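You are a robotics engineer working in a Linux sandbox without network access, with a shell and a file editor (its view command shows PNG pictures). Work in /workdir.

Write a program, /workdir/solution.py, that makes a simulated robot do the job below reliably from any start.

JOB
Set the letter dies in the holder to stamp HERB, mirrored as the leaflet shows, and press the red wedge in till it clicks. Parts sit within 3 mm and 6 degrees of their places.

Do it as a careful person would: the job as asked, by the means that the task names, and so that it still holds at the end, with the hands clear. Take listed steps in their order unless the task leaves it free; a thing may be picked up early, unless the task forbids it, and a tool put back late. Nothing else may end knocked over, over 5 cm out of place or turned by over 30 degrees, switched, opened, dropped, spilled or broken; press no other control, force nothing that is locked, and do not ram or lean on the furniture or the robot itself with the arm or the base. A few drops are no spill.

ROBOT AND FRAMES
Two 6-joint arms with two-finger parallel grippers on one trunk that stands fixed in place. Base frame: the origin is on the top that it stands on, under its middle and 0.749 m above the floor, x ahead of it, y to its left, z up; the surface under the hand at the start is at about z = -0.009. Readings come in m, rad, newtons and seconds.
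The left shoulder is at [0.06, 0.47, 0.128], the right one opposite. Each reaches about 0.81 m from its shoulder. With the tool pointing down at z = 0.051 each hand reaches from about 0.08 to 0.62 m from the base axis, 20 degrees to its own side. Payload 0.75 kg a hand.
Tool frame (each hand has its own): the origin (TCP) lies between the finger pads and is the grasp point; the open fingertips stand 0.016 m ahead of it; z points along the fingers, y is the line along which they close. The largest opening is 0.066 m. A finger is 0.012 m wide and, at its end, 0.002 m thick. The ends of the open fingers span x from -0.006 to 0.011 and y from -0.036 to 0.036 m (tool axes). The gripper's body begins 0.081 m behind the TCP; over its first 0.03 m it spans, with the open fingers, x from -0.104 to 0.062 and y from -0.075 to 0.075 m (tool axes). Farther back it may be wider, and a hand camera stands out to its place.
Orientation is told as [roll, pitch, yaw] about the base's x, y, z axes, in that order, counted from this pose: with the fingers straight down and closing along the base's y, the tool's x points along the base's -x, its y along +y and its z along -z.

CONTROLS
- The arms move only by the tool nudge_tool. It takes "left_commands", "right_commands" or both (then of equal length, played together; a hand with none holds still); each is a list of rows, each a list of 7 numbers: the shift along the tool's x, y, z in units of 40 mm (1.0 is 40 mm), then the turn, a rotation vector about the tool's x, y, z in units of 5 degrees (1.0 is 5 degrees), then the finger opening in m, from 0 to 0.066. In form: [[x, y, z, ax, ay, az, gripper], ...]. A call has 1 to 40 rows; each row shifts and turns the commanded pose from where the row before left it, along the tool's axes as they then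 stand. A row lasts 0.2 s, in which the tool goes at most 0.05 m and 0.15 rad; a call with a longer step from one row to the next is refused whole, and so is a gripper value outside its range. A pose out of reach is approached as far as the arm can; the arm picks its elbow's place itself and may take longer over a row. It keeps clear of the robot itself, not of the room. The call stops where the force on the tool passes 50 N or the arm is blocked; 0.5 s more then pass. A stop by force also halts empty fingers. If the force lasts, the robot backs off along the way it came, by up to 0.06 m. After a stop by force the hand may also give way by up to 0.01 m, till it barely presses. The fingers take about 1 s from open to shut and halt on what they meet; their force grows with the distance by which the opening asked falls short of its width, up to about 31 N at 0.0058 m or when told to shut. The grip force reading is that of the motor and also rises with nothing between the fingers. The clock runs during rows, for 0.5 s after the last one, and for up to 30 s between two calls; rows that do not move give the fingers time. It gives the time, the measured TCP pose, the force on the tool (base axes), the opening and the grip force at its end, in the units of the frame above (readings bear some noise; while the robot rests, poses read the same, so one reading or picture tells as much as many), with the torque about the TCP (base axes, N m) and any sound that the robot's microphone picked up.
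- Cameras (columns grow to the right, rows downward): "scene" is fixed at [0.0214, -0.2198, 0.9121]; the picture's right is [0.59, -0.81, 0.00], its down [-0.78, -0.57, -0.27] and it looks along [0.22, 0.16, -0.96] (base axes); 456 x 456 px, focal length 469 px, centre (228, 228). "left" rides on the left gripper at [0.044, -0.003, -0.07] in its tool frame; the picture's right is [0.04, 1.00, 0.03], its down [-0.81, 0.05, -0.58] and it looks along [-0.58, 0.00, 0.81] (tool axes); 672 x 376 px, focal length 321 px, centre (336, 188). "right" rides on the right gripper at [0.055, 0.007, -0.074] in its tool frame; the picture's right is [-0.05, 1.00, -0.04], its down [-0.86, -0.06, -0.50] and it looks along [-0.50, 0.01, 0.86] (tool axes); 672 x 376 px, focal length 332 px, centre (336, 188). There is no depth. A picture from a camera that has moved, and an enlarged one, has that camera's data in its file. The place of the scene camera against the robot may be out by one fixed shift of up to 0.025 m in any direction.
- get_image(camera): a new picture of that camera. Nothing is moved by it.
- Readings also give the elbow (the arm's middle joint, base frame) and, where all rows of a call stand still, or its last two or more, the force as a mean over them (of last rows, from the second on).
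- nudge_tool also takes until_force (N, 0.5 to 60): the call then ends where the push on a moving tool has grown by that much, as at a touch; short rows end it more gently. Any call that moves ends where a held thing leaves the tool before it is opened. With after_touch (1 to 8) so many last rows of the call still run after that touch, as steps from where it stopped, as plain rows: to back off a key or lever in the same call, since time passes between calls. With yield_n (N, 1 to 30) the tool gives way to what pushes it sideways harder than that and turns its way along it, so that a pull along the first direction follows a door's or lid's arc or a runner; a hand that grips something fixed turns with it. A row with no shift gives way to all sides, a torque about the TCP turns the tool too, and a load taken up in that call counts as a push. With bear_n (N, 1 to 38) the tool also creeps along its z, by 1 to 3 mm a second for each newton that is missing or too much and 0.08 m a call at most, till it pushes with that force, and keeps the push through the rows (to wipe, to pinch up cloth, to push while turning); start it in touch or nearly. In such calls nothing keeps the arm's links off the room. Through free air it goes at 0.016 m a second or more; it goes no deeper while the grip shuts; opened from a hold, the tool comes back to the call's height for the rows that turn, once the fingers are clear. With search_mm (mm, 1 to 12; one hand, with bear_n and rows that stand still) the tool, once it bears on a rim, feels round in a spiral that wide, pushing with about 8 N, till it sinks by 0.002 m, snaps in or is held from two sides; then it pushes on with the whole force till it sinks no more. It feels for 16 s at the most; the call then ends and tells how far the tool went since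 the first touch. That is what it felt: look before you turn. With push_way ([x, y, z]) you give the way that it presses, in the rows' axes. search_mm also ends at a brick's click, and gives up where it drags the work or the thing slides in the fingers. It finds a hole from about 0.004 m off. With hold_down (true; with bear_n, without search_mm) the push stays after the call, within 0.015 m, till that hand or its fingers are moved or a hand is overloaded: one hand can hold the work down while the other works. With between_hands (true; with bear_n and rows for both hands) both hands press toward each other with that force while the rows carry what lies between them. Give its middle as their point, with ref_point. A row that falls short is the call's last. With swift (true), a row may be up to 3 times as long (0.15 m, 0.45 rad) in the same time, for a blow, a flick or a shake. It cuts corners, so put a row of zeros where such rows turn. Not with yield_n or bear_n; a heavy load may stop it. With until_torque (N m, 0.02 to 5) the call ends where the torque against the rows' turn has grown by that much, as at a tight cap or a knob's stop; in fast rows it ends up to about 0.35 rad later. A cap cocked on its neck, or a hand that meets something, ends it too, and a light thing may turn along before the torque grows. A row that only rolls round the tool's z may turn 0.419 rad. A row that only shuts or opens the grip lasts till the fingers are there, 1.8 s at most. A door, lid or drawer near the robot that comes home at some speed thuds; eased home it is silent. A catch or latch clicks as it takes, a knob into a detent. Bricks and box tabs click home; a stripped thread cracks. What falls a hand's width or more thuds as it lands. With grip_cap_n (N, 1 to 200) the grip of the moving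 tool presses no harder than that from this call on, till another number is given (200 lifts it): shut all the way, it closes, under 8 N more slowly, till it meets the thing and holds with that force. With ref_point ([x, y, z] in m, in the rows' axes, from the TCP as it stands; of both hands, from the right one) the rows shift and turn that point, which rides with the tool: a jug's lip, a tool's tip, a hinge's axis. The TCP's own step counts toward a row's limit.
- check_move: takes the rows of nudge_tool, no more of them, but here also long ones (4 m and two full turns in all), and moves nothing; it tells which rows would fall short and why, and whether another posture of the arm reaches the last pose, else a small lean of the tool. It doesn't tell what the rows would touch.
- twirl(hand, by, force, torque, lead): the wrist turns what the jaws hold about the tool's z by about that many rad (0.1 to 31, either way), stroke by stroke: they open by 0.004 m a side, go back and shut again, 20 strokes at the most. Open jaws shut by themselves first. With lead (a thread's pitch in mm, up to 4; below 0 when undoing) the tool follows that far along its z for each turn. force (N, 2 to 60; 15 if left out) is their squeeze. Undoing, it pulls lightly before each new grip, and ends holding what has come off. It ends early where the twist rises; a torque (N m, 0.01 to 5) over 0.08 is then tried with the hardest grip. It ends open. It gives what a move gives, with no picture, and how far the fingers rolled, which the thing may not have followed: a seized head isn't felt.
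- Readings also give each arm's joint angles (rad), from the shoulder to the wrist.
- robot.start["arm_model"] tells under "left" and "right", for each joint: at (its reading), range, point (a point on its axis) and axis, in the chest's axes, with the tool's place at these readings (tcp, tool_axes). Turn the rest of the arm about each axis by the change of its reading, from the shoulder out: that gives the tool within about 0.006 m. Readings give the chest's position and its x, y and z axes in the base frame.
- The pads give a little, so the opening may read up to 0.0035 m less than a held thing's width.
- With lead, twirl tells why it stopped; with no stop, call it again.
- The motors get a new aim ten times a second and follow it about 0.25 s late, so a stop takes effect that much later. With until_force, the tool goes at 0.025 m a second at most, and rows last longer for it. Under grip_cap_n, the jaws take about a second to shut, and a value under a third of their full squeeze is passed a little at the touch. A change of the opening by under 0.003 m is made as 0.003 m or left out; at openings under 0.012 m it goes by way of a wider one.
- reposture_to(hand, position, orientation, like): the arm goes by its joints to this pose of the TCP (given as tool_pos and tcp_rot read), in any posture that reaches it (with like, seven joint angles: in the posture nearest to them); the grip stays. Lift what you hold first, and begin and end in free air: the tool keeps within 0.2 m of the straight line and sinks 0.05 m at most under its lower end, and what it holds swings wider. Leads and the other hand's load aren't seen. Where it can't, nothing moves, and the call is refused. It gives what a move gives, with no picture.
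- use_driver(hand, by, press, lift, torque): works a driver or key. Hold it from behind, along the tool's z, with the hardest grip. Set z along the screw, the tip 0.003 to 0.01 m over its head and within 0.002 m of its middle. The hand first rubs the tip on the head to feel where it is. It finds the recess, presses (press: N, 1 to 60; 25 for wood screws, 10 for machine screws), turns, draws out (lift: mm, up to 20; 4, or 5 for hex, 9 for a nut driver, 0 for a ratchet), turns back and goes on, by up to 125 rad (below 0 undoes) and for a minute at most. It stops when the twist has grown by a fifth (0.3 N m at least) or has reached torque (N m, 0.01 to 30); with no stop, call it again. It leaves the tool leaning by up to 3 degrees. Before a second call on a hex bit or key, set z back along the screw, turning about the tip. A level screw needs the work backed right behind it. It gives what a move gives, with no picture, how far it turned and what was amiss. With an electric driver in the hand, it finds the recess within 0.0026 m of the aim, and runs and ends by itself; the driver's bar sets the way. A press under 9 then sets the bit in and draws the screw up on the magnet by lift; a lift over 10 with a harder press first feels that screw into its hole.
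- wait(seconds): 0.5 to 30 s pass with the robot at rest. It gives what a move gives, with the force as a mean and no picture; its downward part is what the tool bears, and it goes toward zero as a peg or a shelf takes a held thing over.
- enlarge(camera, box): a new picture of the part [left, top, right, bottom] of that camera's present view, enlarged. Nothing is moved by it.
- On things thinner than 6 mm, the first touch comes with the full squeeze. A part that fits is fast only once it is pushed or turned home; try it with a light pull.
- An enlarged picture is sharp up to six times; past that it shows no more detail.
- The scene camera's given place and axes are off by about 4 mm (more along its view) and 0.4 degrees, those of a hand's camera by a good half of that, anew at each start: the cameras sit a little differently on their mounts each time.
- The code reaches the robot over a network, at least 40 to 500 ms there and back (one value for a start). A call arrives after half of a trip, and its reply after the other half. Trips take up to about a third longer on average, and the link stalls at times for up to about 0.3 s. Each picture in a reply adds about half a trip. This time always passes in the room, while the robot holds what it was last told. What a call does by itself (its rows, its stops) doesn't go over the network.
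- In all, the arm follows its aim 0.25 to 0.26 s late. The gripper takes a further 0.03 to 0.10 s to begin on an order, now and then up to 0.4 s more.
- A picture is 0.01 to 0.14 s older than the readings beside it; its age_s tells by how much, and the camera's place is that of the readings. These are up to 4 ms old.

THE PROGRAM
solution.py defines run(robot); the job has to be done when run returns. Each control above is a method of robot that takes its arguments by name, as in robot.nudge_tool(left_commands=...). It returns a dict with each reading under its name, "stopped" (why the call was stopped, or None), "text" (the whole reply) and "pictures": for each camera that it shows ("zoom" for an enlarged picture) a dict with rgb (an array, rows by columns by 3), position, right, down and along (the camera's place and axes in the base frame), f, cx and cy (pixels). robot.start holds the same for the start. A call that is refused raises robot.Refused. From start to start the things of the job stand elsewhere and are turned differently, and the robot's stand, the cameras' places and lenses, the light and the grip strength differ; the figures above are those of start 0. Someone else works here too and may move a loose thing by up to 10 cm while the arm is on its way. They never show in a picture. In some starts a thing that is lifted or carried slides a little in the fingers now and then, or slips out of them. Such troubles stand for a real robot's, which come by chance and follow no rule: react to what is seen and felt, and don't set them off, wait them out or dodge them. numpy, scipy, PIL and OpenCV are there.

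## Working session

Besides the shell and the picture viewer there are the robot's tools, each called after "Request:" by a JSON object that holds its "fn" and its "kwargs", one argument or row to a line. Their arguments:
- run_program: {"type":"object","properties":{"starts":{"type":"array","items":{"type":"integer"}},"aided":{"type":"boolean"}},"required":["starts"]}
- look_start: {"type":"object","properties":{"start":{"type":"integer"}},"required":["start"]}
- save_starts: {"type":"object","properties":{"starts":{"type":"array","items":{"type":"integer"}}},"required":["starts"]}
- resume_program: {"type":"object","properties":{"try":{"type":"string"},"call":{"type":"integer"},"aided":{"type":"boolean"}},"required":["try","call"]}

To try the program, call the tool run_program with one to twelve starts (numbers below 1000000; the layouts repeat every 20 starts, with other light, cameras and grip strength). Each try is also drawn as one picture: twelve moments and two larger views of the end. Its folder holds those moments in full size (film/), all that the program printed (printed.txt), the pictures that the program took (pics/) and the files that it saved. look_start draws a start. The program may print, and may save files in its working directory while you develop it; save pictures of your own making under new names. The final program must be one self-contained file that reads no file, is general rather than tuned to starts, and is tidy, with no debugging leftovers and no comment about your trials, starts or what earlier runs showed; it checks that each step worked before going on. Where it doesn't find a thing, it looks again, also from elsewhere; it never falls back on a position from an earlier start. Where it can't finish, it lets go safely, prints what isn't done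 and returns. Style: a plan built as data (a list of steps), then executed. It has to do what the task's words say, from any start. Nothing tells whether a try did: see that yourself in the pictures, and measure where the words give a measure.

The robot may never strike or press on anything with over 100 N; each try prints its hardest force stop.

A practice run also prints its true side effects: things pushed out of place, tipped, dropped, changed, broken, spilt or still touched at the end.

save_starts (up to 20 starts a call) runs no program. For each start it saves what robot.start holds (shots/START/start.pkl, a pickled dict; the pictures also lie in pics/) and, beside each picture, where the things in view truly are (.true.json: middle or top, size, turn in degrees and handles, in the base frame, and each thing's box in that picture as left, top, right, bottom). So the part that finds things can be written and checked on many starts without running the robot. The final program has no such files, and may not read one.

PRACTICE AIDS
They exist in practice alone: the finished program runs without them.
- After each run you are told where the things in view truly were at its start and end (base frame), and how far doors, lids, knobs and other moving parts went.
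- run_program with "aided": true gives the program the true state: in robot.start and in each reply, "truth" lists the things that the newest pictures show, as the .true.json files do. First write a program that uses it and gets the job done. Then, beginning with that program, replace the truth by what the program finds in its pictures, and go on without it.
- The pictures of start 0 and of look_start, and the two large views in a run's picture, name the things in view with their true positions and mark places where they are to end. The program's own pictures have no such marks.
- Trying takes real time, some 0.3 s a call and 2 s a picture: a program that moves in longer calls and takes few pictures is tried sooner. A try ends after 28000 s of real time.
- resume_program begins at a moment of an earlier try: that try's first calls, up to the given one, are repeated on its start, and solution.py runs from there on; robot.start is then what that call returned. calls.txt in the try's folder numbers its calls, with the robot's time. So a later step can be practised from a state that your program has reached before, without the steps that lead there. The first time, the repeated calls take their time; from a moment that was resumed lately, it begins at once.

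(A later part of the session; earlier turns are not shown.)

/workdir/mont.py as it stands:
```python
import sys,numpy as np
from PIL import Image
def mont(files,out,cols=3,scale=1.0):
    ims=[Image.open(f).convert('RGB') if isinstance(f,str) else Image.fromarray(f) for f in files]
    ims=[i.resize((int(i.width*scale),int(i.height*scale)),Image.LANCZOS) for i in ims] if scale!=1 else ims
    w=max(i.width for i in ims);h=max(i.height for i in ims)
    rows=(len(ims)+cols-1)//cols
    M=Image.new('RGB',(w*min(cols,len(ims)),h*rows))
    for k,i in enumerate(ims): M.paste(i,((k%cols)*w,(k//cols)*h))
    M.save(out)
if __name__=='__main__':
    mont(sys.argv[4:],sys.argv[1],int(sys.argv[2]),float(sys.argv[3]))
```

Request:
{"fn": "run_program", "kwargs": {
  "starts": [30004,41025,5046,66067,7088,88109,9130,100151,11172,212193,313214,14235]
}}

```text
start 30004: the program ran to its end; ended at 588 s after 274 calls; force stops 0; side effects: none; picture: runs/037_start30004/film.png
truly, at the start (base frame, m): letter b die middle [0.375, -0.024, 0.004], turned 1.0 degrees; letter r die middle [0.269, -0.216, 0.004], turned -92.0 degrees; letter e die middle [0.365, 0.086, 0.004], turned -9.0 degrees; letter h die middle [0.287, 0.133, 0.004], turned 82.0 degrees; locking wedge middle [0.138, -0.091, -0.003], turned -53.0 degrees; letter s die middle [0.379, 0.156, 0.006], turned 49.0 degrees; letter a die middle [0.299, 0.216, 0.004], turned -71.0 degrees; leaflet middle [0.537, -0.04, 0.128], turned -98.0 degrees; die holder middle [0.268, -0.103, 0.004], turned -51.0 degrees; letter l die middle [0.208, -0.311, 0.003], turned -140.0 degrees; herb soap bar middle [0.482, 0.312, 0.008], turned -82.0 degrees
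truly, at the end (base frame, m): letter b die middle [0.246, -0.076, 0.02], turned -51.0 degrees; letter r die middle [0.257, -0.09, 0.02], turned -51.0 degrees; letter e die middle [0.268, -0.103, 0.02], turned -51.0 degrees; letter h die middle [0.279, -0.117, 0.02], turned 129.0 degrees; locking wedge middle [0.291, -0.132, 0.018], turned -50.0 degrees; letter l die middle [0.208, -0.311, 0.003], turned -140.0 degrees; herb soap bar middle [0.482, 0.312, 0.008], turned -82.0 degrees; letter a die middle [0.299, 0.216, 0.004], turned -71.0 degrees; letter s die middle [0.379, 0.156, 0.006], turned 49.0 degrees; die holder middle [0.268, -0.103, 0.004], turned -51.0 degrees
Trouble: R is not where it should be

start 41025: the program ran to its end; ended at 381 s after 203 calls; force stops 0; side effects: none; picture: runs/037_start41025/film.png
truly, at the start (base frame, m): letter b die middle [0.323, 0.08, 0.011], turned 152.0 degrees; letter r die middle [0.303, -0.16, 0.011], turned -59.0 degrees; letter e die middle [0.246, -0.115, 0.011], turned 54.0 degrees; letter h die middle [0.115, -0.116, 0.011], turned -79.0 degrees; locking wedge middle [0.391, -0.155, 0.004], turned 115.0 degrees; die holder middle [0.24, 0.054, 0.011], turned -67.0 degrees; leaflet middle [0.569, -0.002, 0.12], turned -90.0 degrees; letter s die middle [0.276, 0.209, 0.011], turned 88.0 degrees; letter a die middle [0.204, 0.186, 0.011], turned -91.0 degrees; letter l die middle [0.32, -0.213, 0.011], turned -99.0 degrees; herb soap bar middle [0.399, 0.411, 0.015], turned -21.0 degrees
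truly, at the end (base frame, m): letter b die middle [0.226, 0.087, 0.027], turned -67.0 degrees; letter r die middle [0.233, 0.07, 0.027], turned -67.0 degrees; letter e die middle [0.24, 0.053, 0.027], turned -67.0 degrees; letter h die middle [0.248, 0.036, 0.027], turned 113.0 degrees; locking wedge middle [0.255, 0.018, 0.026], turned -68.0 degrees; herb soap bar middle [0.399, 0.411, 0.015], turned -21.0 degrees; letter l die middle [0.32, -0.213, 0.011], turned -99.0 degrees; letter s die middle [0.276, 0.209, 0.011], turned 88.0 degrees; letter a die middle [0.204, 0.186, 0.011], turned -91.0 degrees

start 5046: the program ran to its end; ended at 416 s after 196 calls; force stops 0; side effects: none; picture: runs/037_start5046/film.png
truly, at the start (base frame, m): letter b die middle [0.347, -0.069, 0.008], turned 47.0 degrees; letter r die middle [0.322, 0.015, 0.008], turned -137.0 degrees; letter e die middle [0.181, 0.118, 0.008], turned -175.0 degrees; letter h die middle [0.375, 0.067, 0.008], turned 141.0 degrees; locking wedge middle [0.306, -0.245, 0.0], turned 177.0 degrees; letter s die middle [0.318, 0.233, 0.006], turned 108.0 degrees; leaflet middle [0.533, 0.041, 0.133], turned -75.0 degrees; die holder middle [0.251, -0.013, 0.007], turned -79.0 degrees; letter a die middle [0.19, 0.208, 0.006], turned -51.0 degrees; letter l die middle [0.228, -0.263, 0.007], turned -69.0 degrees; herb soap bar middle [0.352, 0.314, 0.012], turned -40.0 degrees
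truly, at the end (base frame, m): letter b die middle [0.245, 0.024, 0.023], turned -79.0 degrees; letter r die middle [0.248, 0.006, 0.023], turned -79.0 degrees; letter e die middle [0.252, -0.012, 0.023], turned -79.0 degrees; letter h die middle [0.255, -0.03, 0.023], turned 101.0 degrees; locking wedge middle [0.258, -0.048, 0.022], turned -79.0 degrees; herb soap bar middle [0.352, 0.314, 0.012], turned -40.0 degrees; letter l die middle [0.228, -0.263, 0.007], turned -69.0 degrees; letter s die middle [0.318, 0.233, 0.006], turned 108.0 degrees; letter a die middle [0.19, 0.208, 0.006], turned -51.0 degrees
Trouble: R is not where it should be

start 66067: the program ran to its end; ended at 559 s after 280 calls; force stops 0; side effects: none; picture: runs/037_start66067/film.png
truly, at the start (base frame, m): letter b die middle [0.087, -0.072, 0.011], turned -94.0 degrees; letter r die middle [0.205, -0.061, 0.011], turned 146.0 degrees; letter e die middle [0.466, 0.024, 0.011], turned -105.0 degrees; letter h die middle [0.187, 0.088, 0.011], turned 71.0 degrees; locking wedge middle [0.307, 0.037, 0.004], turned -177.0 degrees; letter a die middle [0.254, 0.163, 0.01], turned -140.0 degrees; letter s die middle [0.418, 0.193, 0.011], turned 107.0 degrees; die holder middle [0.359, -0.082, 0.011], turned -83.0 degrees; letter l die middle [0.37, -0.27, 0.011], turned -79.0 degrees; herb soap bar middle [0.471, 0.332, 0.015], turned -122.0 degrees; leaflet middle [0.623, -0.11, 0.133], turned -81.0 degrees
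truly, at the end (base frame, m): letter b die middle [0.357, -0.045, 0.026], turned -82.0 degrees; letter r die middle [0.359, -0.062, 0.026], turned -82.0 degrees; letter e die middle [0.361, -0.08, 0.026], turned -82.0 degrees; letter h die middle [0.364, -0.097, 0.026], turned 98.0 degrees; locking wedge middle [0.366, -0.116, 0.025], turned -83.0 degrees; letter l die middle [0.37, -0.27, 0.011], turned -79.0 degrees; herb soap bar middle [0.471, 0.332, 0.015], turned -122.0 degrees; letter s die middle [0.418, 0.193, 0.011], turned 107.0 degrees; letter a die middle [0.254, 0.163, 0.01], turned -140.0 degrees
Trouble: wedge is not where it should be

start 7088: the program ran to its end; ended at 349 s after 197 calls; force stops 0; side effects: none; picture: runs/037_start7088/film.png
truly, at the start (base frame, m): letter b die middle [0.186, 0.057, 0.011], turned 121.0 degrees; letter r die middle [0.082, -0.244, 0.011], turned 41.0 degrees; letter e die middle [0.339, -0.104, 0.011], turned 18.0 degrees; letter h die middle [0.157, -0.115, 0.011], turned 52.0 degrees; locking wedge middle [0.235, 0.057, 0.004], turned 75.0 degrees; letter l die middle [0.223, -0.323, 0.011], turned -136.0 degrees; leaflet middle [0.504, -0.259, 0.13], turned -103.0 degrees; herb soap bar middle [0.442, 0.201, 0.015], turned -81.0 degrees; die holder middle [0.254, -0.121, 0.011], turned -90.0 degrees; letter a die middle [0.251, 0.173, 0.011], turned -42.0 degrees
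truly, at the end (base frame, m): letter b die middle [0.254, -0.087, 0.026], turned -90.0 degrees; letter r die middle [0.254, -0.104, 0.026], turned -90.0 degrees; letter e die middle [0.254, -0.121, 0.026], turned -90.0 degrees; letter h die middle [0.254, -0.138, 0.026], turned -90.0 degrees; locking wedge middle [0.254, -0.156, 0.024], turned -90.0 degrees; letter l die middle [0.223, -0.323, 0.011], turned -136.0 degrees; leaflet middle [0.504, -0.259, 0.13], turned -103.0 degrees; letter a die middle [0.251, 0.173, 0.011], turned -42.0 degrees; herb soap bar middle [0.442, 0.201, 0.015], turned -81.0 degrees; die holder middle [0.254, -0.12, 0.011], turned -90.0 degrees

start 88109: the program ran to its end; ended at 369 s after 219 calls; force stops 0; side effects: none; picture: runs/037_start88109/film.png
truly, at the start (base frame, m): letter b die middle [0.167, -0.007, 0.01], turned -101.0 degrees; letter r die middle [0.339, 0.123, 0.01], turned -144.0 degrees; letter e die middle [0.268, 0.143, 0.01], turned -131.0 degrees; letter h die middle [0.408, -0.07, 0.01], turned -97.0 degrees; locking wedge middle [0.313, -0.112, 0.003], turned 135.0 degrees; letter s die middle [0.37, 0.183, 0.01], turned 121.0 degrees; letter l die middle [0.297, -0.255, 0.01], turned -85.0 degrees; die holder middle [0.283, -0.007, 0.009], turned -86.0 degrees; herb soap bar middle [0.469, 0.304, 0.014], turned -109.0 degrees; letter a die middle [0.223, 0.249, 0.008], turned -109.0 degrees; leaflet middle [0.621, 0.01, 0.137], turned -86.0 degrees
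truly, at the end (base frame, m): letter b die middle [0.281, 0.029, 0.026], turned -86.0 degrees; letter r die middle [0.282, 0.01, 0.026], turned -86.0 degrees; letter e die middle [0.283, -0.008, 0.026], turned -86.0 degrees; letter h die middle [0.284, -0.026, 0.026], turned 94.0 degrees; locking wedge middle [0.286, -0.045, 0.024], turned -86.0 degrees; letter l die middle [0.297, -0.255, 0.01], turned -85.0 degrees; letter a die middle [0.223, 0.249, 0.008], turned -109.0 degrees; herb soap bar middle [0.469, 0.304, 0.014], turned -109.0 degrees; letter s die middle [0.37, 0.183, 0.01], turned 121.0 degrees
Trouble: H is not where it should be

start 9130: the program ran to its end; ended at 409 s after 226 calls; force stops 0; side effects: none; picture: runs/037_start9130/film.png
truly, at the start (base frame, m): letter b die middle [0.318, 0.019, 0.004], turned -172.0 degrees; letter r die middle [0.353, -0.127, 0.004], turned -52.0 degrees; letter e die middle [0.122, -0.036, 0.004], turned -15.0 degrees; letter h die middle [0.219, -0.197, 0.004], turned -99.0 degrees; locking wedge middle [0.309, -0.244, -0.003], turned -32.0 degrees; die holder middle [0.262, -0.084, 0.003], turned -111.0 degrees; leaflet middle [0.562, -0.024, 0.117], turned -88.0 degrees; letter s die middle [0.29, 0.21, 0.003], turned 121.0 degrees; letter a die middle [0.229, 0.185, 0.003], turned -90.0 degrees; herb soap bar middle [0.406, 0.23, 0.007], turned -92.0 degrees; letter l die middle [0.164, -0.314, 0.005], turned -101.0 degrees
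truly, at the end (base frame, m): letter b die middle [0.274, -0.053, 0.018], turned -110.0 degrees; letter r die middle [0.268, -0.069, 0.018], turned -110.0 degrees; letter e die middle [0.262, -0.084, 0.018], turned -110.0 degrees; letter h die middle [0.256, -0.1, 0.018], turned -111.0 degrees; locking wedge middle [0.25, -0.117, 0.017], turned -111.0 degrees; letter l die middle [0.164, -0.314, 0.005], turned -101.0 degrees; letter s die middle [0.29, 0.21, 0.003], turned 121.0 degrees; herb soap bar middle [0.406, 0.23, 0.007], turned -92.0 degrees; letter a die middle [0.229, 0.185, 0.003], turned -90.0 degrees; die holder middle [0.262, -0.084, 0.003], turned -110.0 degrees

start 100151: the program ran to its end; ended at 438 s after 247 calls; force stops 0; side effects: none; picture: runs/037_start100151/film.png
truly, at the start (base frame, m): letter b die middle [0.138, 0.155, 0.007], turned -179.0 degrees; letter r die middle [0.283, -0.342, 0.007], turned 78.0 degrees; letter e die middle [0.198, -0.115, 0.007], turned -102.0 degrees; letter h die middle [0.103, 0.05, 0.007], turned -124.0 degrees; locking wedge middle [0.191, -0.002, 0.0], turned 17.0 degrees; letter l die middle [0.317, -0.226, 0.008], turned -61.0 degrees; die holder middle [0.281, -0.026, 0.006], turned -102.0 degrees; leaflet middle [0.482, -0.124, 0.13], turned -89.0 degrees; letter s die middle [0.272, 0.253, 0.008], turned 83.0 degrees; letter a die middle [0.168, 0.236, 0.007], turned -124.0 degrees; herb soap bar middle [0.439, 0.322, 0.011], turned -25.0 degrees
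truly, at the end (base frame, m): letter b die middle [0.287, 0.008, 0.022], turned -102.0 degrees; letter r die middle [0.284, -0.009, 0.022], turned -102.0 degrees; letter e die middle [0.28, -0.026, 0.022], turned -102.0 degrees; letter h die middle [0.277, -0.043, 0.022], turned -102.0 degrees; locking wedge middle [0.273, -0.061, 0.02], turned 77.0 degrees; letter s die middle [0.272, 0.253, 0.008], turned 83.0 degrees; letter l die middle [0.317, -0.226, 0.008], turned -61.0 degrees; letter a die middle [0.168, 0.236, 0.007], turned -124.0 degrees; leaflet middle [0.482, -0.124, 0.13], turned -89.0 degrees
Trouble: E is not where it should be

start 11172: the program ran to its end; ended at 421 s after 217 calls; force stops 0; side effects: none; picture: runs/037_start11172/film.png
truly, at the start (base frame, m): letter b die middle [0.118, 0.007, 0.01], turned 145.0 degrees; letter r die middle [0.272, 0.015, 0.01], turned 93.0 degrees; letter e die middle [0.15, -0.132, 0.01], turned 94.0 degrees; letter h die middle [0.409, -0.027, 0.01], turned 116.0 degrees; locking wedge middle [0.45, -0.086, 0.004], turned -49.0 degrees; letter a die middle [0.298, 0.129, 0.01], turned -68.0 degrees; die holder middle [0.333, -0.095, 0.01], turned -87.0 degrees; letter l die middle [0.35, -0.338, 0.012], turned -45.0 degrees; letter s die middle [0.375, 0.149, 0.011], turned 128.0 degrees; leaflet middle [0.638, -0.129, 0.129], turned -72.0 degrees; herb soap bar middle [0.434, 0.309, 0.014], turned -26.0 degrees
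truly, at the end (base frame, m): letter b die middle [0.331, -0.061, 0.025], turned -86.0 degrees; letter r die middle [0.333, -0.079, 0.025], turned -86.0 degrees; letter e die middle [0.334, -0.095, 0.025], turned -86.0 degrees; letter h die middle [0.335, -0.113, 0.025], turned 93.0 degrees; locking wedge middle [0.336, -0.13, 0.024], turned -88.0 degrees; letter l die middle [0.35, -0.338, 0.012], turned -45.0 degrees; letter s die middle [0.375, 0.149, 0.011], turned 128.0 degrees; letter a die middle [0.298, 0.129, 0.01], turned -68.0 degrees; die holder middle [0.334, -0.094, 0.01], turned -86.0 degrees
Trouble: B is not where it should be

start 212193: the program ran to its end; ended at 411 s after 221 calls; force stops 0; side effects: none; picture: runs/037_start212193/film.png
truly, at the start (base frame, m): letter b die middle [0.1, 0.106, 0.005], turned -166.0 degrees; letter r die middle [0.333, 0.083, 0.005], turned -70.0 degrees; letter e die middle [0.427, -0.082, 0.005], turned -95.0 degrees; letter h die middle [0.37, -0.183, 0.005], turned -92.0 degrees; locking wedge middle [0.129, -0.13, -0.002], turned 135.0 degrees; letter a die middle [0.289, 0.128, 0.006], turned -96.0 degrees; letter s die middle [0.388, 0.172, 0.005], turned 116.0 degrees; die holder middle [0.317, -0.067, 0.005], turned -127.0 degrees; letter l die middle [0.254, -0.293, 0.005], turned -82.0 degrees; leaflet middle [0.638, -0.112, 0.116], turned -98.0 degrees; herb soap bar middle [0.465, 0.298, 0.009], turned -67.0 degrees
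truly, at the end (base frame, m): letter b die middle [0.339, -0.039, 0.019], turned -127.0 degrees; letter r die middle [0.329, -0.052, 0.019], turned -127.0 degrees; letter e die middle [0.319, -0.065, 0.019], turned -127.0 degrees; letter h die middle [0.309, -0.079, 0.019], turned -127.0 degrees; locking wedge middle [0.299, -0.093, 0.018], turned -126.0 degrees; letter l die middle [0.254, -0.293, 0.005], turned -82.0 degrees; herb soap bar middle [0.465, 0.298, 0.009], turned -67.0 degrees; letter s die middle [0.388, 0.172, 0.005], turned 116.0 degrees; letter a die middle [0.289, 0.128, 0.006], turned -96.0 degrees
Trouble: R is not where it should be

start 313214: the program ran to its end; ended at 397 s after 220 calls; force stops 0; side effects: none; picture: runs/037_start313214/film.png
truly, at the start (base frame, m): letter b die middle [0.091, -0.062, 0.01], turned 1.0 degrees; letter r die middle [0.304, -0.213, 0.01], turned -147.0 degrees; letter e die middle [0.143, 0.157, 0.01], turned 112.0 degrees; letter h die middle [0.17, 0.038, 0.01], turned 172.0 degrees; locking wedge middle [0.358, -0.285, 0.004], turned 44.0 degrees; die holder middle [0.279, -0.074, 0.01], turned -58.0 degrees; leaflet middle [0.525, -0.065, 0.137], turned -95.0 degrees; letter s die middle [0.276, 0.216, 0.011], turned 143.0 degrees; letter l die middle [0.198, -0.191, 0.011], turned -142.0 degrees; letter a die middle [0.167, 0.228, 0.012], turned -76.0 degrees; herb soap bar middle [0.469, 0.31, 0.014], turned -106.0 degrees
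truly, at the end (base frame, m): letter b die middle [0.264, -0.044, 0.025], turned -59.0 degrees; letter r die middle [0.273, -0.059, 0.025], turned -59.0 degrees; letter e die middle [0.281, -0.073, 0.025], turned -59.0 degrees; letter h die middle [0.29, -0.088, 0.025], turned 121.0 degrees; locking wedge middle [0.299, -0.103, 0.023], turned -60.0 degrees; herb soap bar middle [0.469, 0.31, 0.014], turned -106.0 degrees; letter s die middle [0.276, 0.216, 0.011], turned 143.0 degrees; letter a die middle [0.167, 0.228, 0.012], turned -76.0 degrees; letter l die middle [0.198, -0.191, 0.011], turned -142.0 degrees
Trouble: B is not where it should be

start 14235: the program ran to its end; ended at 366 s after 202 calls; force stops 0; side effects: none; picture: runs/037_start14235/film.png
truly, at the start (base frame, m): letter b die middle [0.255, 0.086, 0.005], turned 139.0 degrees; letter r die middle [0.298, -0.074, 0.005], turned -150.0 degrees; letter e die middle [0.178, -0.188, 0.005], turned 111.0 degrees; letter h die middle [0.327, -0.009, 0.005], turned -20.0 degrees; locking wedge middle [0.093, -0.26, -0.002], turned 5.0 degrees; die holder middle [0.212, -0.048, 0.005], turned -98.0 degrees; leaflet middle [0.493, -0.052, 0.122], turned -102.0 degrees; letter s die middle [0.367, 0.157, 0.005], turned 22.0 degrees; letter l die middle [0.199, -0.238, 0.007], turned -68.0 degrees; letter a die middle [0.212, 0.222, 0.006], turned -104.0 degrees; herb soap bar middle [0.51, 0.235, 0.009], turned -120.0 degrees
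truly, at the end (base frame, m): letter b die middle [0.218, -0.013, 0.019], turned -98.0 degrees; letter r die middle [0.216, -0.03, 0.019], turned -98.0 degrees; letter e die middle [0.213, -0.046, 0.019], turned -98.0 degrees; letter h die middle [0.211, -0.063, 0.019], turned 82.0 degrees; locking wedge middle [0.209, -0.08, 0.018], turned -97.0 degrees; letter l die middle [0.199, -0.238, 0.007], turned -68.0 degrees; letter a die middle [0.212, 0.222, 0.006], turned -104.0 degrees; letter s die middle [0.367, 0.157, 0.005], turned 22.0 degrees; herb soap bar middle [0.51, 0.235, 0.009], turned -120.0 degrees
```

```bash
cd /workdir && python - <<'EOF'
import glob,os,json,numpy as np
from PIL import Image,ImageDraw
from mont import mont
ims=[]
for d in sorted(glob.glob('runs/037_*')):
    fs=sorted([f for f in glob.glob(d+'/pics/*.png') if 'left' in f or 'right' in f],key=lambda f:int(os.path.basename(f).split('_')[0]))
    im=Image.open(fs[-1]).convert('RGB');a=np.asarray(im).astype(float)
    m=(a[...,0]>1.9*a[...,1])&(a[...,0]>110);m[:, :200]=m[:,480:]=False
    c=(336,140);p=np.median(np.argwhere(m),0)[::-1]
    ang=np.degrees(np.arctan2(p[1]-c[1],p[0]-c[0]))
    im=im.rotate(ang,center=c,resample=Image.BICUBIC).crop((206,60,466,220)).resize((416,256),Image.LANCZOS)
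    ImageDraw.Draw(im).text((4,4),d.split('start')[1]);ims.append(np.asarray(im))
mont(ims,'pics/a.png',3)
EOF
cmp solution.py runs/037_start30004/solution.py && echo same; cat runs/037_*/printed.txt | sort | uniq -c
```

```text
same
      2 Trouble: B is not where it should be
      1 Trouble: E is not where it should be
      1 Trouble: H is not where it should be
      3 Trouble: R is not where it should be
      1 Trouble: wedge is not where it should be
```

View /workdir/pics/a.png

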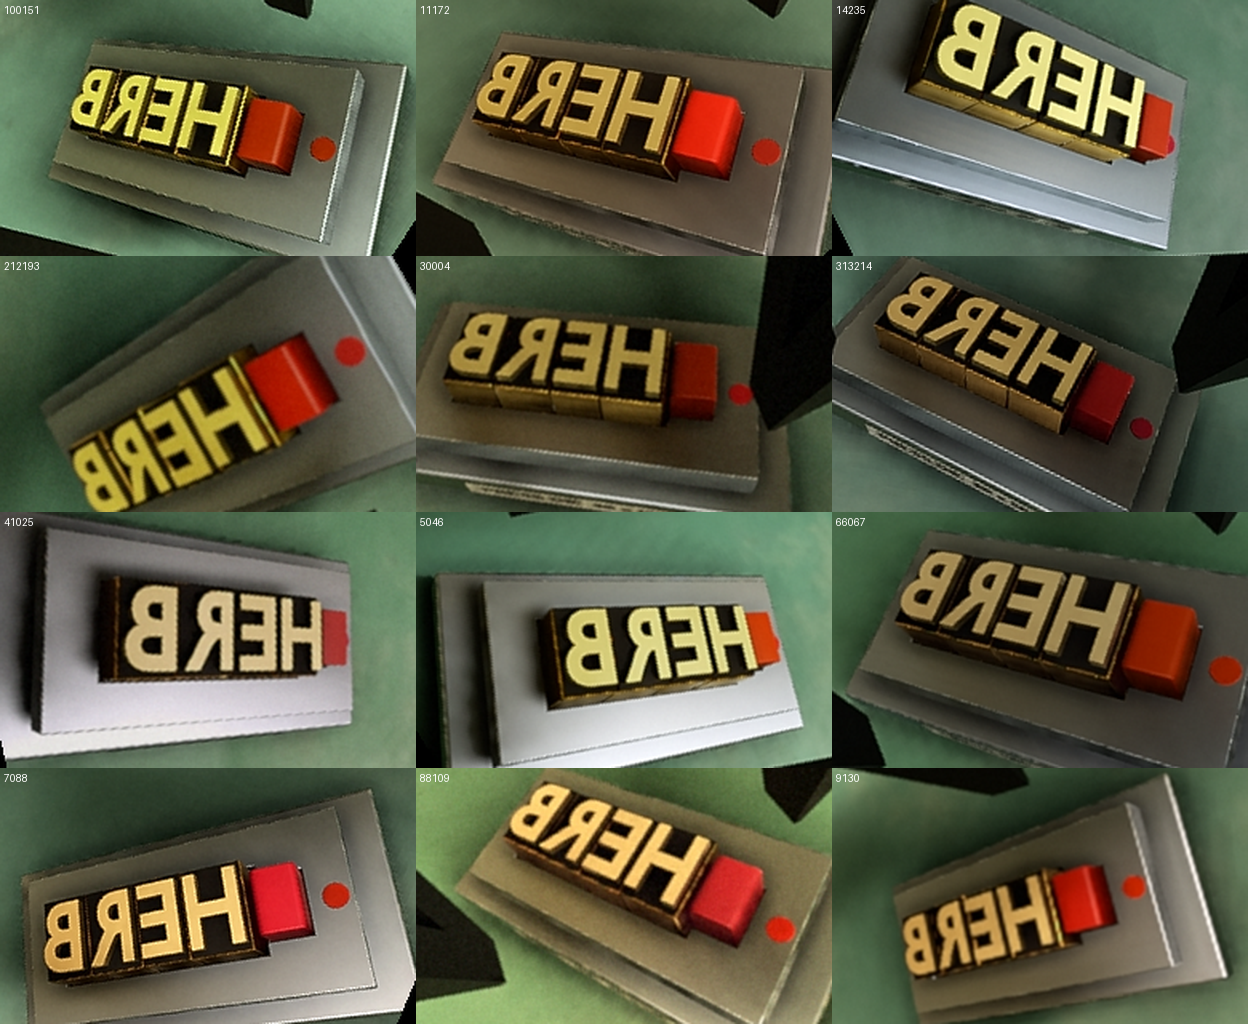

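View /workdir/runs/037_start313214/film.png

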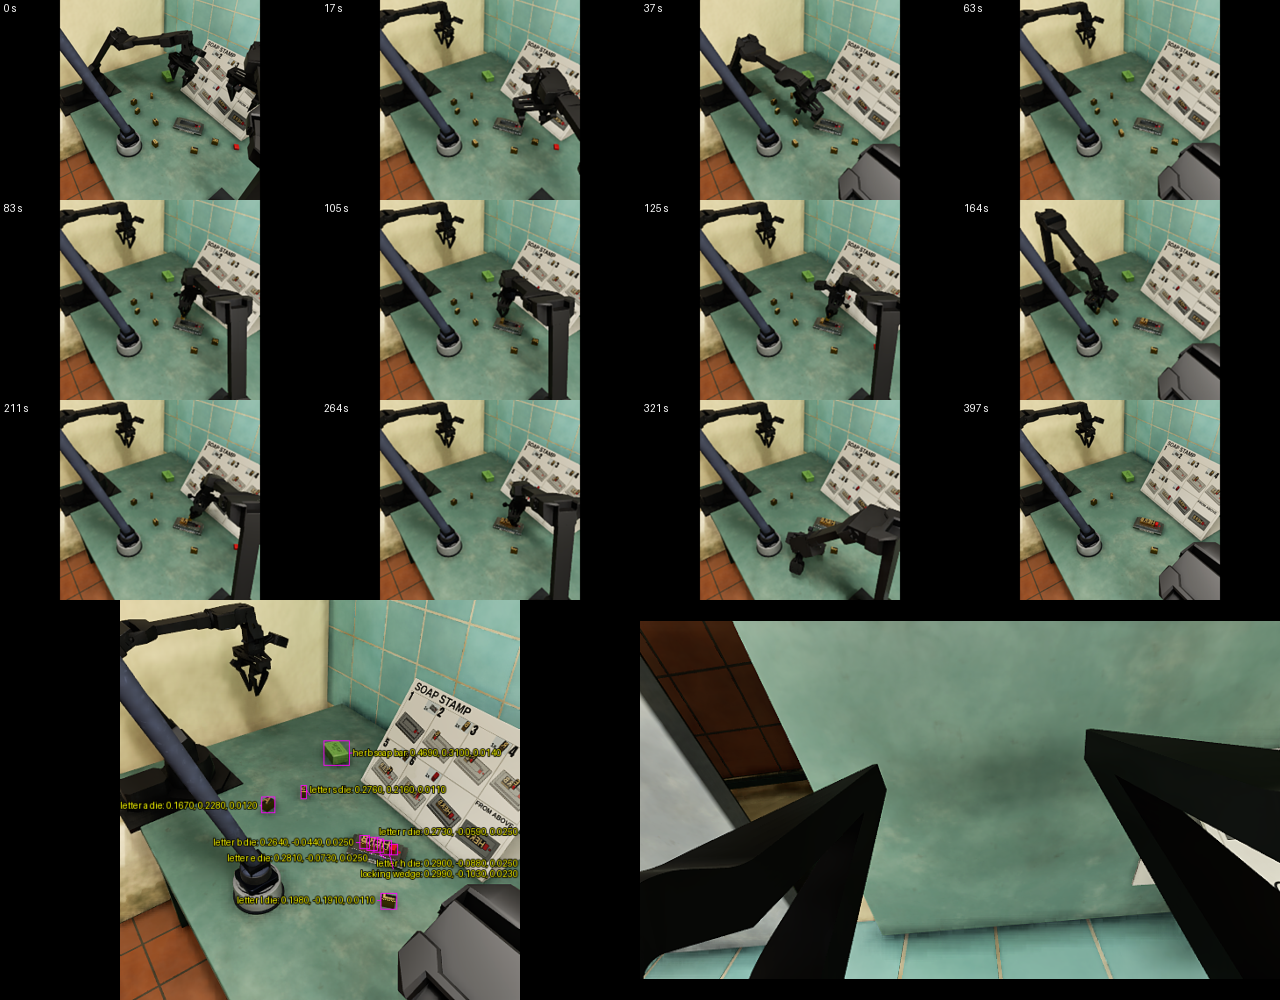

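Request:
{"fn": "run_program", "kwargs": {
  "starts": [415256,16277,517298,618319,719340,820361,921382,22403]
}}

```text
start 415256: the program ran to its end; ended at 359 s after 201 calls; force stops 0; side effects: none; picture: runs/038_start415256/film.png
truly, at the start (base frame, m): letter b die middle [0.448, -0.117, 0.01], turned -43.0 degrees; letter r die middle [0.142, -0.117, 0.01], turned 127.0 degrees; letter e die middle [0.263, -0.231, 0.01], turned -4.0 degrees; letter h die middle [0.344, -0.073, 0.01], turned -66.0 degrees; locking wedge middle [0.423, -0.257, 0.003], turned -170.0 degrees; letter l die middle [0.229, -0.305, 0.01], turned -60.0 degrees; herb soap bar middle [0.531, 0.279, 0.014], turned -99.0 degrees; leaflet middle [0.585, -0.168, 0.132], turned -97.0 degrees; die holder middle [0.272, -0.068, 0.009], turned -99.0 degrees; letter s die middle [0.404, 0.131, 0.011], turned 67.0 degrees; letter a die middle [0.295, 0.104, 0.01], turned -143.0 degrees
truly, at the end (base frame, m): letter b die middle [0.278, -0.033, 0.025], turned -98.0 degrees; letter r die middle [0.275, -0.05, 0.025], turned -98.0 degrees; letter e die middle [0.273, -0.067, 0.025], turned -98.0 degrees; letter h die middle [0.271, -0.085, 0.025], turned -98.0 degrees; locking wedge middle [0.269, -0.102, 0.023], turned -98.0 degrees; letter l die middle [0.229, -0.305, 0.01], turned -60.0 degrees; herb soap bar middle [0.531, 0.279, 0.014], turned -99.0 degrees; letter s die middle [0.404, 0.131, 0.011], turned 67.0 degrees; letter a die middle [0.295, 0.104, 0.01], turned -143.0 degrees; leaflet middle [0.585, -0.168, 0.132], turned -97.0 degrees
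Trouble: B is not where it should be

start 16277: the program ran to its end; ended at 432 s after 245 calls; force stops 0; side effects: none; picture: runs/038_start16277/film.png
truly, at the start (base frame, m): letter b die middle [0.355, 0.027, 0.006], turned 3.0 degrees; letter r die middle [0.094, 0.217, 0.006], turned 172.0 degrees; letter e die middle [0.409, 0.17, 0.006], turned 21.0 degrees; letter h die middle [0.171, 0.039, 0.006], turned 0.0 degrees; locking wedge middle [0.328, -0.091, -0.001], turned -119.0 degrees; herb soap bar middle [0.452, 0.31, 0.011], turned -138.0 degrees; letter s die middle [0.388, 0.239, 0.005], turned 115.0 degrees; die holder middle [0.286, 0.027, 0.006], turned -88.0 degrees; letter a die middle [0.223, 0.313, 0.005], turned -142.0 degrees; letter l die middle [0.258, -0.256, 0.006], turned -40.0 degrees; leaflet middle [0.568, 0.004, 0.115], turned -89.0 degrees
truly, at the end (base frame, m): letter b die middle [0.284, 0.065, 0.022], turned -87.0 degrees; letter r die middle [0.285, 0.046, 0.022], turned -87.0 degrees; letter e die middle [0.286, 0.028, 0.022], turned -87.0 degrees; letter h die middle [0.287, 0.009, 0.022], turned -87.0 degrees; locking wedge middle [0.288, -0.01, 0.021], turned -88.0 degrees; letter l die middle [0.258, -0.256, 0.006], turned -40.0 degrees
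Trouble: R is not where it should be

start 517298: the program ran to its end; ended at 622 s after 339 calls; force stops 0; side effects: none; picture: runs/038_start517298/film.png
truly, at the start (base frame, m): letter b die middle [0.435, 0.074, 0.008], turned -83.0 degrees; letter r die middle [0.302, -0.127, 0.008], turned -108.0 degrees; letter e die middle [0.258, 0.194, 0.008], turned 55.0 degrees; letter h die middle [0.33, 0.183, 0.008], turned -111.0 degrees; locking wedge middle [0.417, -0.209, 0.001], turned 18.0 degrees; letter l die middle [0.352, -0.215, 0.009], turned -56.0 degrees; letter a die middle [0.273, 0.24, 0.009], turned -133.0 degrees; die holder middle [0.335, 0.053, 0.008], turned -92.0 degrees; letter s die middle [0.373, 0.316, 0.009], turned 81.0 degrees; leaflet middle [0.607, -0.036, 0.131], turned -84.0 degrees; herb soap bar middle [0.44, 0.436, 0.012], turned -134.0 degrees
truly, at the end (base frame, m): letter b die middle [0.337, 0.088, 0.024], turned -92.0 degrees; letter r die middle [0.336, 0.07, 0.024], turned -92.0 degrees; letter e die middle [0.336, 0.052, 0.024], turned -92.0 degrees; letter h die middle [0.335, 0.034, 0.024], turned -92.0 degrees; locking wedge middle [0.334, 0.016, 0.022], turned -92.0 degrees; herb soap bar middle [0.44, 0.436, 0.012], turned -134.0 degrees; letter s die middle [0.373, 0.316, 0.009], turned 81.0 degrees; letter a die middle [0.273, 0.24, 0.009], turned -133.0 degrees; letter l die middle [0.352, -0.215, 0.009], turned -56.0 degrees
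Trouble: the left arm stopped: stopped in row 6 (left hand): the held thing left the tool; the commanded pose is now the measured one
Trouble: E is not where it should be

start 618319: the program ran to its end; ended at 381 s after 203 calls; force stops 0; side effects: none; picture: runs/038_start618319/film.png
truly, at the start (base frame, m): letter b die middle [0.41, 0.102, 0.01], turned -136.0 degrees; letter r die middle [0.41, -0.043, 0.01], turned -46.0 degrees; letter e die middle [0.235, 0.124, 0.01], turned 77.0 degrees; letter h die middle [0.163, -0.082, 0.01], turned -164.0 degrees; locking wedge middle [0.386, -0.013, 0.004], turned -127.0 degrees; letter a die middle [0.25, 0.175, 0.011], turned -148.0 degrees; die holder middle [0.281, -0.047, 0.01], turned -84.0 degrees; letter s die middle [0.402, 0.196, 0.011], turned 128.0 degrees; letter l die middle [0.223, -0.187, 0.011], turned -50.0 degrees; leaflet middle [0.596, -0.032, 0.141], turned -102.0 degrees; herb soap bar middle [0.545, 0.295, 0.014], turned -98.0 degrees
truly, at the end (base frame, m): letter b die middle [0.277, -0.014, 0.024], turned -83.0 degrees; letter r die middle [0.279, -0.031, 0.024], turned -83.0 degrees; letter e die middle [0.28, -0.047, 0.024], turned -83.0 degrees; letter h die middle [0.283, -0.063, 0.024], turned 97.0 degrees; locking wedge middle [0.284, -0.08, 0.023], turned -83.0 degrees; letter l die middle [0.223, -0.187, 0.011], turned -50.0 degrees; letter a die middle [0.25, 0.175, 0.011], turned -148.0 degrees; letter s die middle [0.402, 0.196, 0.011], turned 128.0 degrees; herb soap bar middle [0.545, 0.295, 0.014], turned -98.0 degrees

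start 719340: the program ran to its end; ended at 392 s after 202 calls; force stops 0; side effects: none; picture: runs/038_start719340/film.png
truly, at the start (base frame, m): letter b die middle [0.391, -0.002, 0.004], turned 110.0 degrees; letter r die middle [0.344, -0.083, 0.004], turned -47.0 degrees; letter e die middle [0.17, -0.24, 0.004], turned 66.0 degrees; letter h die middle [0.282, 0.045, 0.004], turned 161.0 degrees; locking wedge middle [0.365, -0.189, -0.002], turned -29.0 degrees; letter s die middle [0.374, 0.114, 0.006], turned 35.0 degrees; letter a die middle [0.24, 0.08, 0.005], turned -71.0 degrees; die holder middle [0.272, -0.072, 0.004], turned -89.0 degrees; herb soap bar middle [0.468, 0.234, 0.008], turned -91.0 degrees; leaflet middle [0.583, -0.142, 0.13], turned -97.0 degrees
truly, at the end (base frame, m): letter b die middle [0.272, -0.039, 0.018], turned -89.0 degrees; letter r die middle [0.272, -0.056, 0.018], turned -89.0 degrees; letter e die middle [0.272, -0.072, 0.018], turned -89.0 degrees; letter h die middle [0.272, -0.089, 0.018], turned -89.0 degrees; locking wedge middle [0.273, -0.106, 0.017], turned -89.0 degrees; letter l die middle [0.278, -0.303, 0.005], turned -108.0 degrees; herb soap bar middle [0.468, 0.234, 0.008], turned -91.0 degrees; letter s die middle [0.374, 0.114, 0.006], turned 35.0 degrees; letter a die middle [0.24, 0.08, 0.005], turned -71.0 degrees

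start 820361: the program ran to its end; ended at 1467 s after 723 calls; force stops 0; side effects: none; picture: runs/038_start820361/film.png
truly, at the start (base frame, m): letter b die middle [0.282, 0.154, 0.006], turned -93.0 degrees; letter r die middle [0.459, -0.047, 0.006], turned 162.0 degrees; letter e die middle [0.379, -0.171, 0.006], turned -81.0 degrees; letter h die middle [0.168, 0.001, 0.006], turned -169.0 degrees; locking wedge middle [0.414, 0.084, -0.001], turned -132.0 degrees; die holder middle [0.332, -0.02, 0.005], turned -105.0 degrees; letter l die middle [0.311, -0.249, 0.006], turned -108.0 degrees; letter a die middle [0.339, 0.191, 0.007], turned -56.0 degrees; letter s die middle [0.373, 0.256, 0.006], turned 117.0 degrees; herb soap bar middle [0.454, 0.298, 0.01], turned -106.0 degrees; leaflet middle [0.639, -0.077, 0.128], turned -90.0 degrees
truly, at the end (base frame, m): letter b die middle [0.341, 0.013, 0.021], turned -105.0 degrees; letter r die middle [0.337, -0.004, 0.021], turned -105.0 degrees; letter e die middle [0.332, -0.021, 0.021], turned -105.0 degrees; letter h die middle [0.328, -0.038, 0.021], turned -105.0 degrees; locking wedge middle [0.323, -0.055, 0.029], turned -105.0 degrees; letter l die middle [0.311, -0.249, 0.006], turned -108.0 degrees; letter s die middle [0.373, 0.256, 0.006], turned 117.0 degrees; herb soap bar middle [0.454, 0.298, 0.01], turned -106.0 degrees; letter a die middle [0.339, 0.191, 0.007], turned -56.0 degrees
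Trouble: the left arm stopped: stopped in row 6 (left hand): the held thing left the tool; the commanded pose is now the measured one
Trouble: the left arm stopped: stopped in row 7 (left hand): the held thing left the tool; the commanded pose is now the measured one
Trouble: the right arm stopped: stopped in row 6 (right hand): the held thing left the tool; the commanded pose is now the measured one
Trouble: the right arm stopped: stopped in row 6 (right hand): the held thing left the tool; the commanded pose is now the measured one
Trouble: the wedge didn't click
Trouble: the wedge didn't click
Trouble: the wedge didn't click
Trouble: the wedge didn't click
Trouble: the wedge didn't click
Trouble: the wedge didn't click
Trouble: the wedge didn't click
Trouble: the wedge didn't click
Trouble: the wedge didn't click
Trouble: the wedge didn't click
Trouble: the wedge didn't click
Trouble: the wedge didn't click
Trouble: the wedge didn't click
Trouble: the wedge didn't click
Trouble: the wedge didn't click
Trouble: the wedge didn't click
Trouble: the wedge didn't click
Trouble: the wedge didn't click
Trouble: the wedge didn't click
Trouble: the wedge didn't click
Not done: press wedge
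Not done: inspect

start 921382: the program ran to its end; ended at 437 s after 229 calls; force stops 0; side effects: none; picture: runs/038_start921382/film.png
truly, at the start (base frame, m): letter b die middle [0.279, 0.038, 0.004], turned 26.0 degrees; letter r die middle [0.274, -0.253, 0.004], turned 34.0 degrees; letter e die middle [0.108, -0.107, 0.004], turned 38.0 degrees; letter h die middle [0.177, -0.261, 0.004], turned 17.0 degrees; locking wedge middle [0.204, -0.363, -0.003], turned -9.0 degrees; letter a die middle [0.266, 0.099, 0.004], turned -93.0 degrees; letter s die middle [0.392, 0.047, 0.005], turned 46.0 degrees; die holder middle [0.316, -0.116, 0.003], turned -120.0 degrees; herb soap bar middle [0.477, 0.186, 0.008], turned -49.0 degrees; letter l die middle [0.173, -0.317, 0.004], turned -88.0 degrees; leaflet middle [0.541, -0.213, 0.123], turned -87.0 degrees
truly, at the end (base frame, m): letter b die middle [0.333, -0.086, 0.018], turned -120.0 degrees; letter r die middle [0.324, -0.101, 0.018], turned -120.0 degrees; letter e die middle [0.316, -0.115, 0.018], turned -120.0 degrees; letter h die middle [0.307, -0.13, 0.018], turned 60.0 degrees; locking wedge middle [0.299, -0.145, 0.017], turned -120.0 degrees; letter l die middle [0.173, -0.317, 0.004], turned -88.0 degrees; leaflet middle [0.541, -0.213, 0.123], turned -87.0 degrees; herb soap bar middle [0.477, 0.186, 0.008], turned -49.0 degrees; die holder middle [0.317, -0.114, 0.003], turned -120.0 degrees; letter a die middle [0.266, 0.099, 0.004], turned -93.0 degrees
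Trouble: R is not where it should be

start 22403: the program ran to its end; ended at 381 s after 213 calls; force stops 0; side effects: none; picture: runs/038_start22403/film.png
truly, at the start (base frame, m): letter b die middle [0.23, -0.141, 0.007], turned -151.0 degrees; letter r die middle [0.166, 0.123, 0.007], turned 57.0 degrees; letter e die middle [0.283, -0.133, 0.007], turned 101.0 degrees; letter h die middle [0.136, -0.047, 0.007], turned 32.0 degrees; locking wedge middle [0.2, 0.023, 0.0], turned 13.0 degrees; die holder middle [0.31, 0.001, 0.007], turned -82.0 degrees; leaflet middle [0.487, -0.057, 0.128], turned -85.0 degrees; letter l die middle [0.238, -0.292, 0.006], turned -131.0 degrees; letter a die middle [0.228, 0.216, 0.008], turned -93.0 degrees; letter s die middle [0.278, 0.257, 0.007], turned 102.0 degrees; herb soap bar middle [0.411, 0.385, 0.012], turned -15.0 degrees
truly, at the end (base frame, m): letter b die middle [0.305, 0.037, 0.023], turned -82.0 degrees; letter r die middle [0.308, 0.019, 0.023], turned -82.0 degrees; letter e die middle [0.311, 0.001, 0.023], turned -82.0 degrees; letter h die middle [0.313, -0.017, 0.023], turned -82.0 degrees; locking wedge middle [0.316, -0.036, 0.021], turned -82.0 degrees; letter l die middle [0.238, -0.292, 0.006], turned -131.0 degrees; letter s die middle [0.278, 0.257, 0.007], turned 102.0 degrees; letter a die middle [0.228, 0.216, 0.008], turned -93.0 degrees
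```

```bash
cd /workdir && ls runs/038_start820361/pics | grep png | sort -n | tr '\n' ' ' | sed 's/.png//g'; sed -n '/things$/,$p' src/1_geometry.py | head -5; sed -n 120,270p src/1_geometry.py
```

```text
000_left 000_right 000_scene 004_scene 005_scene 006_zoom 007_zoom 008_zoom 009_zoom 010_zoom 011_zoom 012_zoom 013_zoom 014_zoom 017_right 020_right 025_left 028_left 030_left 031_zoom 034_left 039_left 047_scene 048_zoom 049_zoom 052_left 053_zoom 056_left 057_zoom 059_left 069_left 072_left 081_right 082_zoom 086_left 087_zoom 088_zoom 092_right 093_zoom 094_zoom 098_left 099_zoom 101_left 108_left 111_left 114_left 126_left 130_left 134_right 135_zoom 137_right 143_right 145_right 149_right 159_right 163_right 165_right 166_zoom 169_right 174_right 183_scene 184_zoom 185_zoom 187_right 188_zoom 190_right 191_zoom 195_right 199_right 202_right 210_right 211_zoom 213_right 217_right 227_right 228_zoom 229_zoom 233_left 234_zoom 238_right 239_zoom 241_right 246_right 248_right 256_right 257_zoom 259_right 265_right 267_right 270_right 282_right 285_right 294_right 298_right 300_right 301_zoom 303_right 308_right 310_right 313_right 321_right 326_right 329_left 330_zoom 332_left 333_zoom 335_left 336_zoom 340_left 346_left 348_left 358_right 359_zoom 361_right 365_right 369_right 373_right 385_right 389_right 398_right 402_right 404_right 425_right 446_right 467_right 487_right 507_right 526_right 544_right 563_right 581_right 601_right 619_right 636_right 654_right 675_right 692_right 711_right 729_right 748_right 767_right     "H": (19.55,
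          [(8.5, 11.7), (4.45, 11.7), (4.45, 2.2), (-4.45, 2.2), (-4.45, 11.7), (-8.5, 11.7),
           (-8.5, -11.7), (-4.45, -11.7), (-4.45, -2.2), (4.45, -2.2), (4.45, -11.7),
           (8.5, -11.7)]),
    "A": (20.6,
          [(-1.2, 11.7), (-9.0, -11.7), (-5.3, -11.7), (-3.1, -5.3), (3.1, -5.3), (5.3, -11.7),
           (9.0, -11.7), (1.4, 11.7)],
          [(0.1, 3.9), (1.6, -0.9), (-1.4, -0.9)]),
    "S": (15.0,
          [(-0.7, 11.8), (-3.0, 11.3), (-5.5, 9.9), (-5.5, 4.6), (-2.6, 6.8), (-0.4, 7.4),
           (2.0, 6.7), (2.1, 4.9), (1.3, 3.9), (-2.8, 1.2), (-4.8, -0.8), (-6.0, -3.3),
           (-6.2, -5.7), (-5.7, -8.1), (-4.5, -10.1), (-2.5, -11.5), (-0.2, -11.9), (3.2, -11.3),
           (6.1, -9.4), (6.0, -3.5), (3.8, -6.0), (1.2, -7.4), (-1.2, -7.4), (-2.3, -5.6),
           (-0.9, -3.2), (3.3, -0.3), (5.0, 1.5), (6.1, 3.7), (6.3, 5.6), (5.8, 8.0),
           (4.4, 10.1), (2.3, 11.3)]),
    "L": (14.1,
          [(5.7, 11.7), (2.0, 11.7), (2.0, -7.3), (-5.8, -7.3), (-5.8, -11.7), (5.7, -11.7)]),
}


def edge(a, b, spacing, kind=PLAIN):
    """Samples along an edge: rows of point (3), direction (3), inward way (3) and kind."""
    a, b = np.array(a, float), np.array(b, float)
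    count = max(1, int(norm(b - a) / spacing))
    along = (b - a) / norm(b - a)
    points = a + np.outer(np.arange(1, count + 1) / (count + 1), b - a)
    return np.c_[points, np.tile(np.r_[along, np.cross(Z, along), kind], (count, 1))]


def outline(corners, z, spacing, kind=PLAIN):
    pairs = zip(corners, corners[1:] + corners[:1])
    return [edge((*a, z), (*b, z), spacing, kind) for a, b in pairs]


def rectangle(x, y):
    return [(-x, -y), (x, -y), (x, y), (-x, y)]


class Shape:
    """Edge samples, the boxes that hide what lies behind them, and the body's size."""

    def __init__(self, edges, boxes=(), size=(0, 0, 0)):
        self.samples = np.vstack(edges)
        self.boxes = np.array(boxes, float)
        self.size = np.array(size, float)
        self.middle = Z * self.size[2] / 2

    def hides(self, eye, points, margin):
        hidden = np.zeros(len(points), bool)
        ray = eye - points + 1e-9
        for low, high in self.boxes:
            a, b = (low - margin - points) / ray, (high + margin - points) / ray
            hidden |= np.maximum(np.minimum(a, b).max(1), 0) < np.maximum(a, b).min(1)
        return hidden

    def seen_from(self, eye):
        points, kinds = self.samples[:, :3], self.samples[:, 9]
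        grazing = (kinds != PLAIN) & (eye[2] - points[:, 2] < 0.2 * norm(eye - points, axis=1))
        return self.samples[~grazing & ~self.hides(eye, points, -0.3)]


class WedgeShape(Shape):
    """A red block whose foot tapers; its silhouette is an edge of the red kind."""

    def __init__(self):
        rings = [(rectangle(5.45, 9.65), 0.3), (rectangle(6.65, 9.8), 5.8),
                 (rectangle(6.65, 9.8), 24.1)]
        edges = outline(*rings[0], 1.2) + outline(*rings[2], 1.2)
        for (lower, z0), (upper, z1) in zip(rings, rings[1:]):
            edges += [edge((*a, z0), (*b, z1), 1.2) for a, b in zip(lower, upper)]
        super().__init__(edges, [((-6.9, -10, 0), (6.9, 10, 24.4))], (13.8, 20, 24.4))
        self.samples[:, 6:9] = (self.middle - self.samples[:, :3]) / 10
        self.faces = ConvexHull([(*c, z) for ring, z in rings for c in ring]).equations
        self.on_face = abs(self.samples[:, :3] @ self.faces[:, :3].T + self.faces[:, 3]) < 1e-6

    def seen_from(self, eye):
        front = self.faces @ np.r_[eye, 1] > 0
        samples = self.samples.copy()
        samples[(self.on_face & ~front).any(1), 9] = RED
        return samples[(self.on_face & front).any(1)]


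def die_shape(width, *contours):
    corners = rectangle(width / 2 - 0.15, 13.85)
    edges = outline(corners, 24.8, 2) + outline(corners, 0.1, 2)
    edges += [edge((*c, 0), (*c, 25), 2.5) for c in corners]
    for contour in contours:
        edges += outline(contour, 28.05, 1.1, LETTER)
    half = width / 2
    boxes = [((-half, -14, 0), (half, 14, 25)), ((1 - half, -12, 0), (half - 1, 12, 28))]
    return Shape(edges, boxes, (width, 28, 28))


def holder_shape():
    slot = [(-43.45, -14.75), (29.95, -14.75), (29.95, -10.5), (44.45, -10.5),
            (44.45, 10.5), (29.95, 10.5), (29.95, 14.75), (-43.45, 14.75)]
    dot = [(53 + 3.8 * math.cos(a), 3.8 * math.sin(a)) for a in np.arange(20) * math.pi / 10]
    floor = outline(slot, 15.3, 3)
    edges = outline(rectangle(70, 35.5), 14.35, 3) + outline(rectangle(70, 35.5), 2.85, 6)
    edges += outline(rectangle(58.25, 28), RIM, 3) + outline(rectangle(58.25, 28), 14.35, 6)
    edges += outline(slot, RIM, 1.5) + [floor[0], floor[6], floor[7]] + outline(dot, RIM, 9, RED)
    boxes = [((-70, -35.6, 0), (70, 35.6, 14.4)), ((-58.2, -28, 0), (-43.4, 28, RIM)),
             ((44.4, -28, 0), (58.2, 28, RIM)), ((-58.2, -28, 0), (58.2, -14.7, RIM)),
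             ((-58.2, 14.7, 0), (58.2, 28, RIM)), ((29.9, -28, 0), (58.2, -10.45, RIM)),
             ((29.9, 10.45, 0), (58.2, 28, RIM))]
    return Shape(edges, boxes, (140, 72, RIM))


SHAPES = {name: die_shape(*data) for name, data in LETTERS.items()}
SHAPES.update(wedge=WedgeShape(), holder=holder_shape())
TIP = np.array([2.5, 0, 15.6])  # midway between the fingers' ends, in the tool frame


def finger_corners(opening, side, back):
    """A finger's section, `back` behind its end: inner far, inner near, outer near, outer far."""
    far, near = -2.45 - 0.347 * back, 7.45 + 0.198 * back
    inner, outer = opening / 2 - 0.2 + 0.093 * back, opening / 2 + 1.3 + 0.449 * back
    return np.array([(x, side * y, TIP[2] - back)
                     for x, y in ((far, inner), (near, inner), (near, outer), (far, outer))])


def fingers_shape(opening):
    edges = []
    for side in (1, -1):
        end, middle, upper = (finger_corners(opening, side, back) for back in (0, 25, 40))
        edges += [edge(end[0], upper[0], 1.5), edge(end[2], middle[2], 1.2),
                  edge(end[0], end[1], 0.7)]
    return Shape(edges)


def resting(name, up):
    """A thing's pose in a frame under its middle when its direction `up` points upward."""
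    shape, axis = SHAPES[name], np.cross(up, Z) + 1e-12 * Y
    R = rot(axis / norm(axis) * math.acos(up[2]))
    return frame(Z * (shape.size @ abs(up)) / 2, R) @ frame(-shape.middle)


def symmetries(name):
    """The turns after which a part looks the same."""
    return [frame(R=rot(turn * math.pi * Z)) for turn in range(2 if name in ("H", "wedge") else 1)]


def look_alikes(name):
    """The turns about its middle that change a part's looks, but hardly its outline."""
    middle = SHAPES[name].middle
    turns = [rot(quarters * math.pi / 2 * X) @ rot(half * math.pi * Z)
             for quarters in range(0, 4, 2 if name == "wedge" else 1)
             for half in range(2 // len(symmetries(name)))]
    return [frame(middle, R) @ frame(-middle) for R in turns]
```

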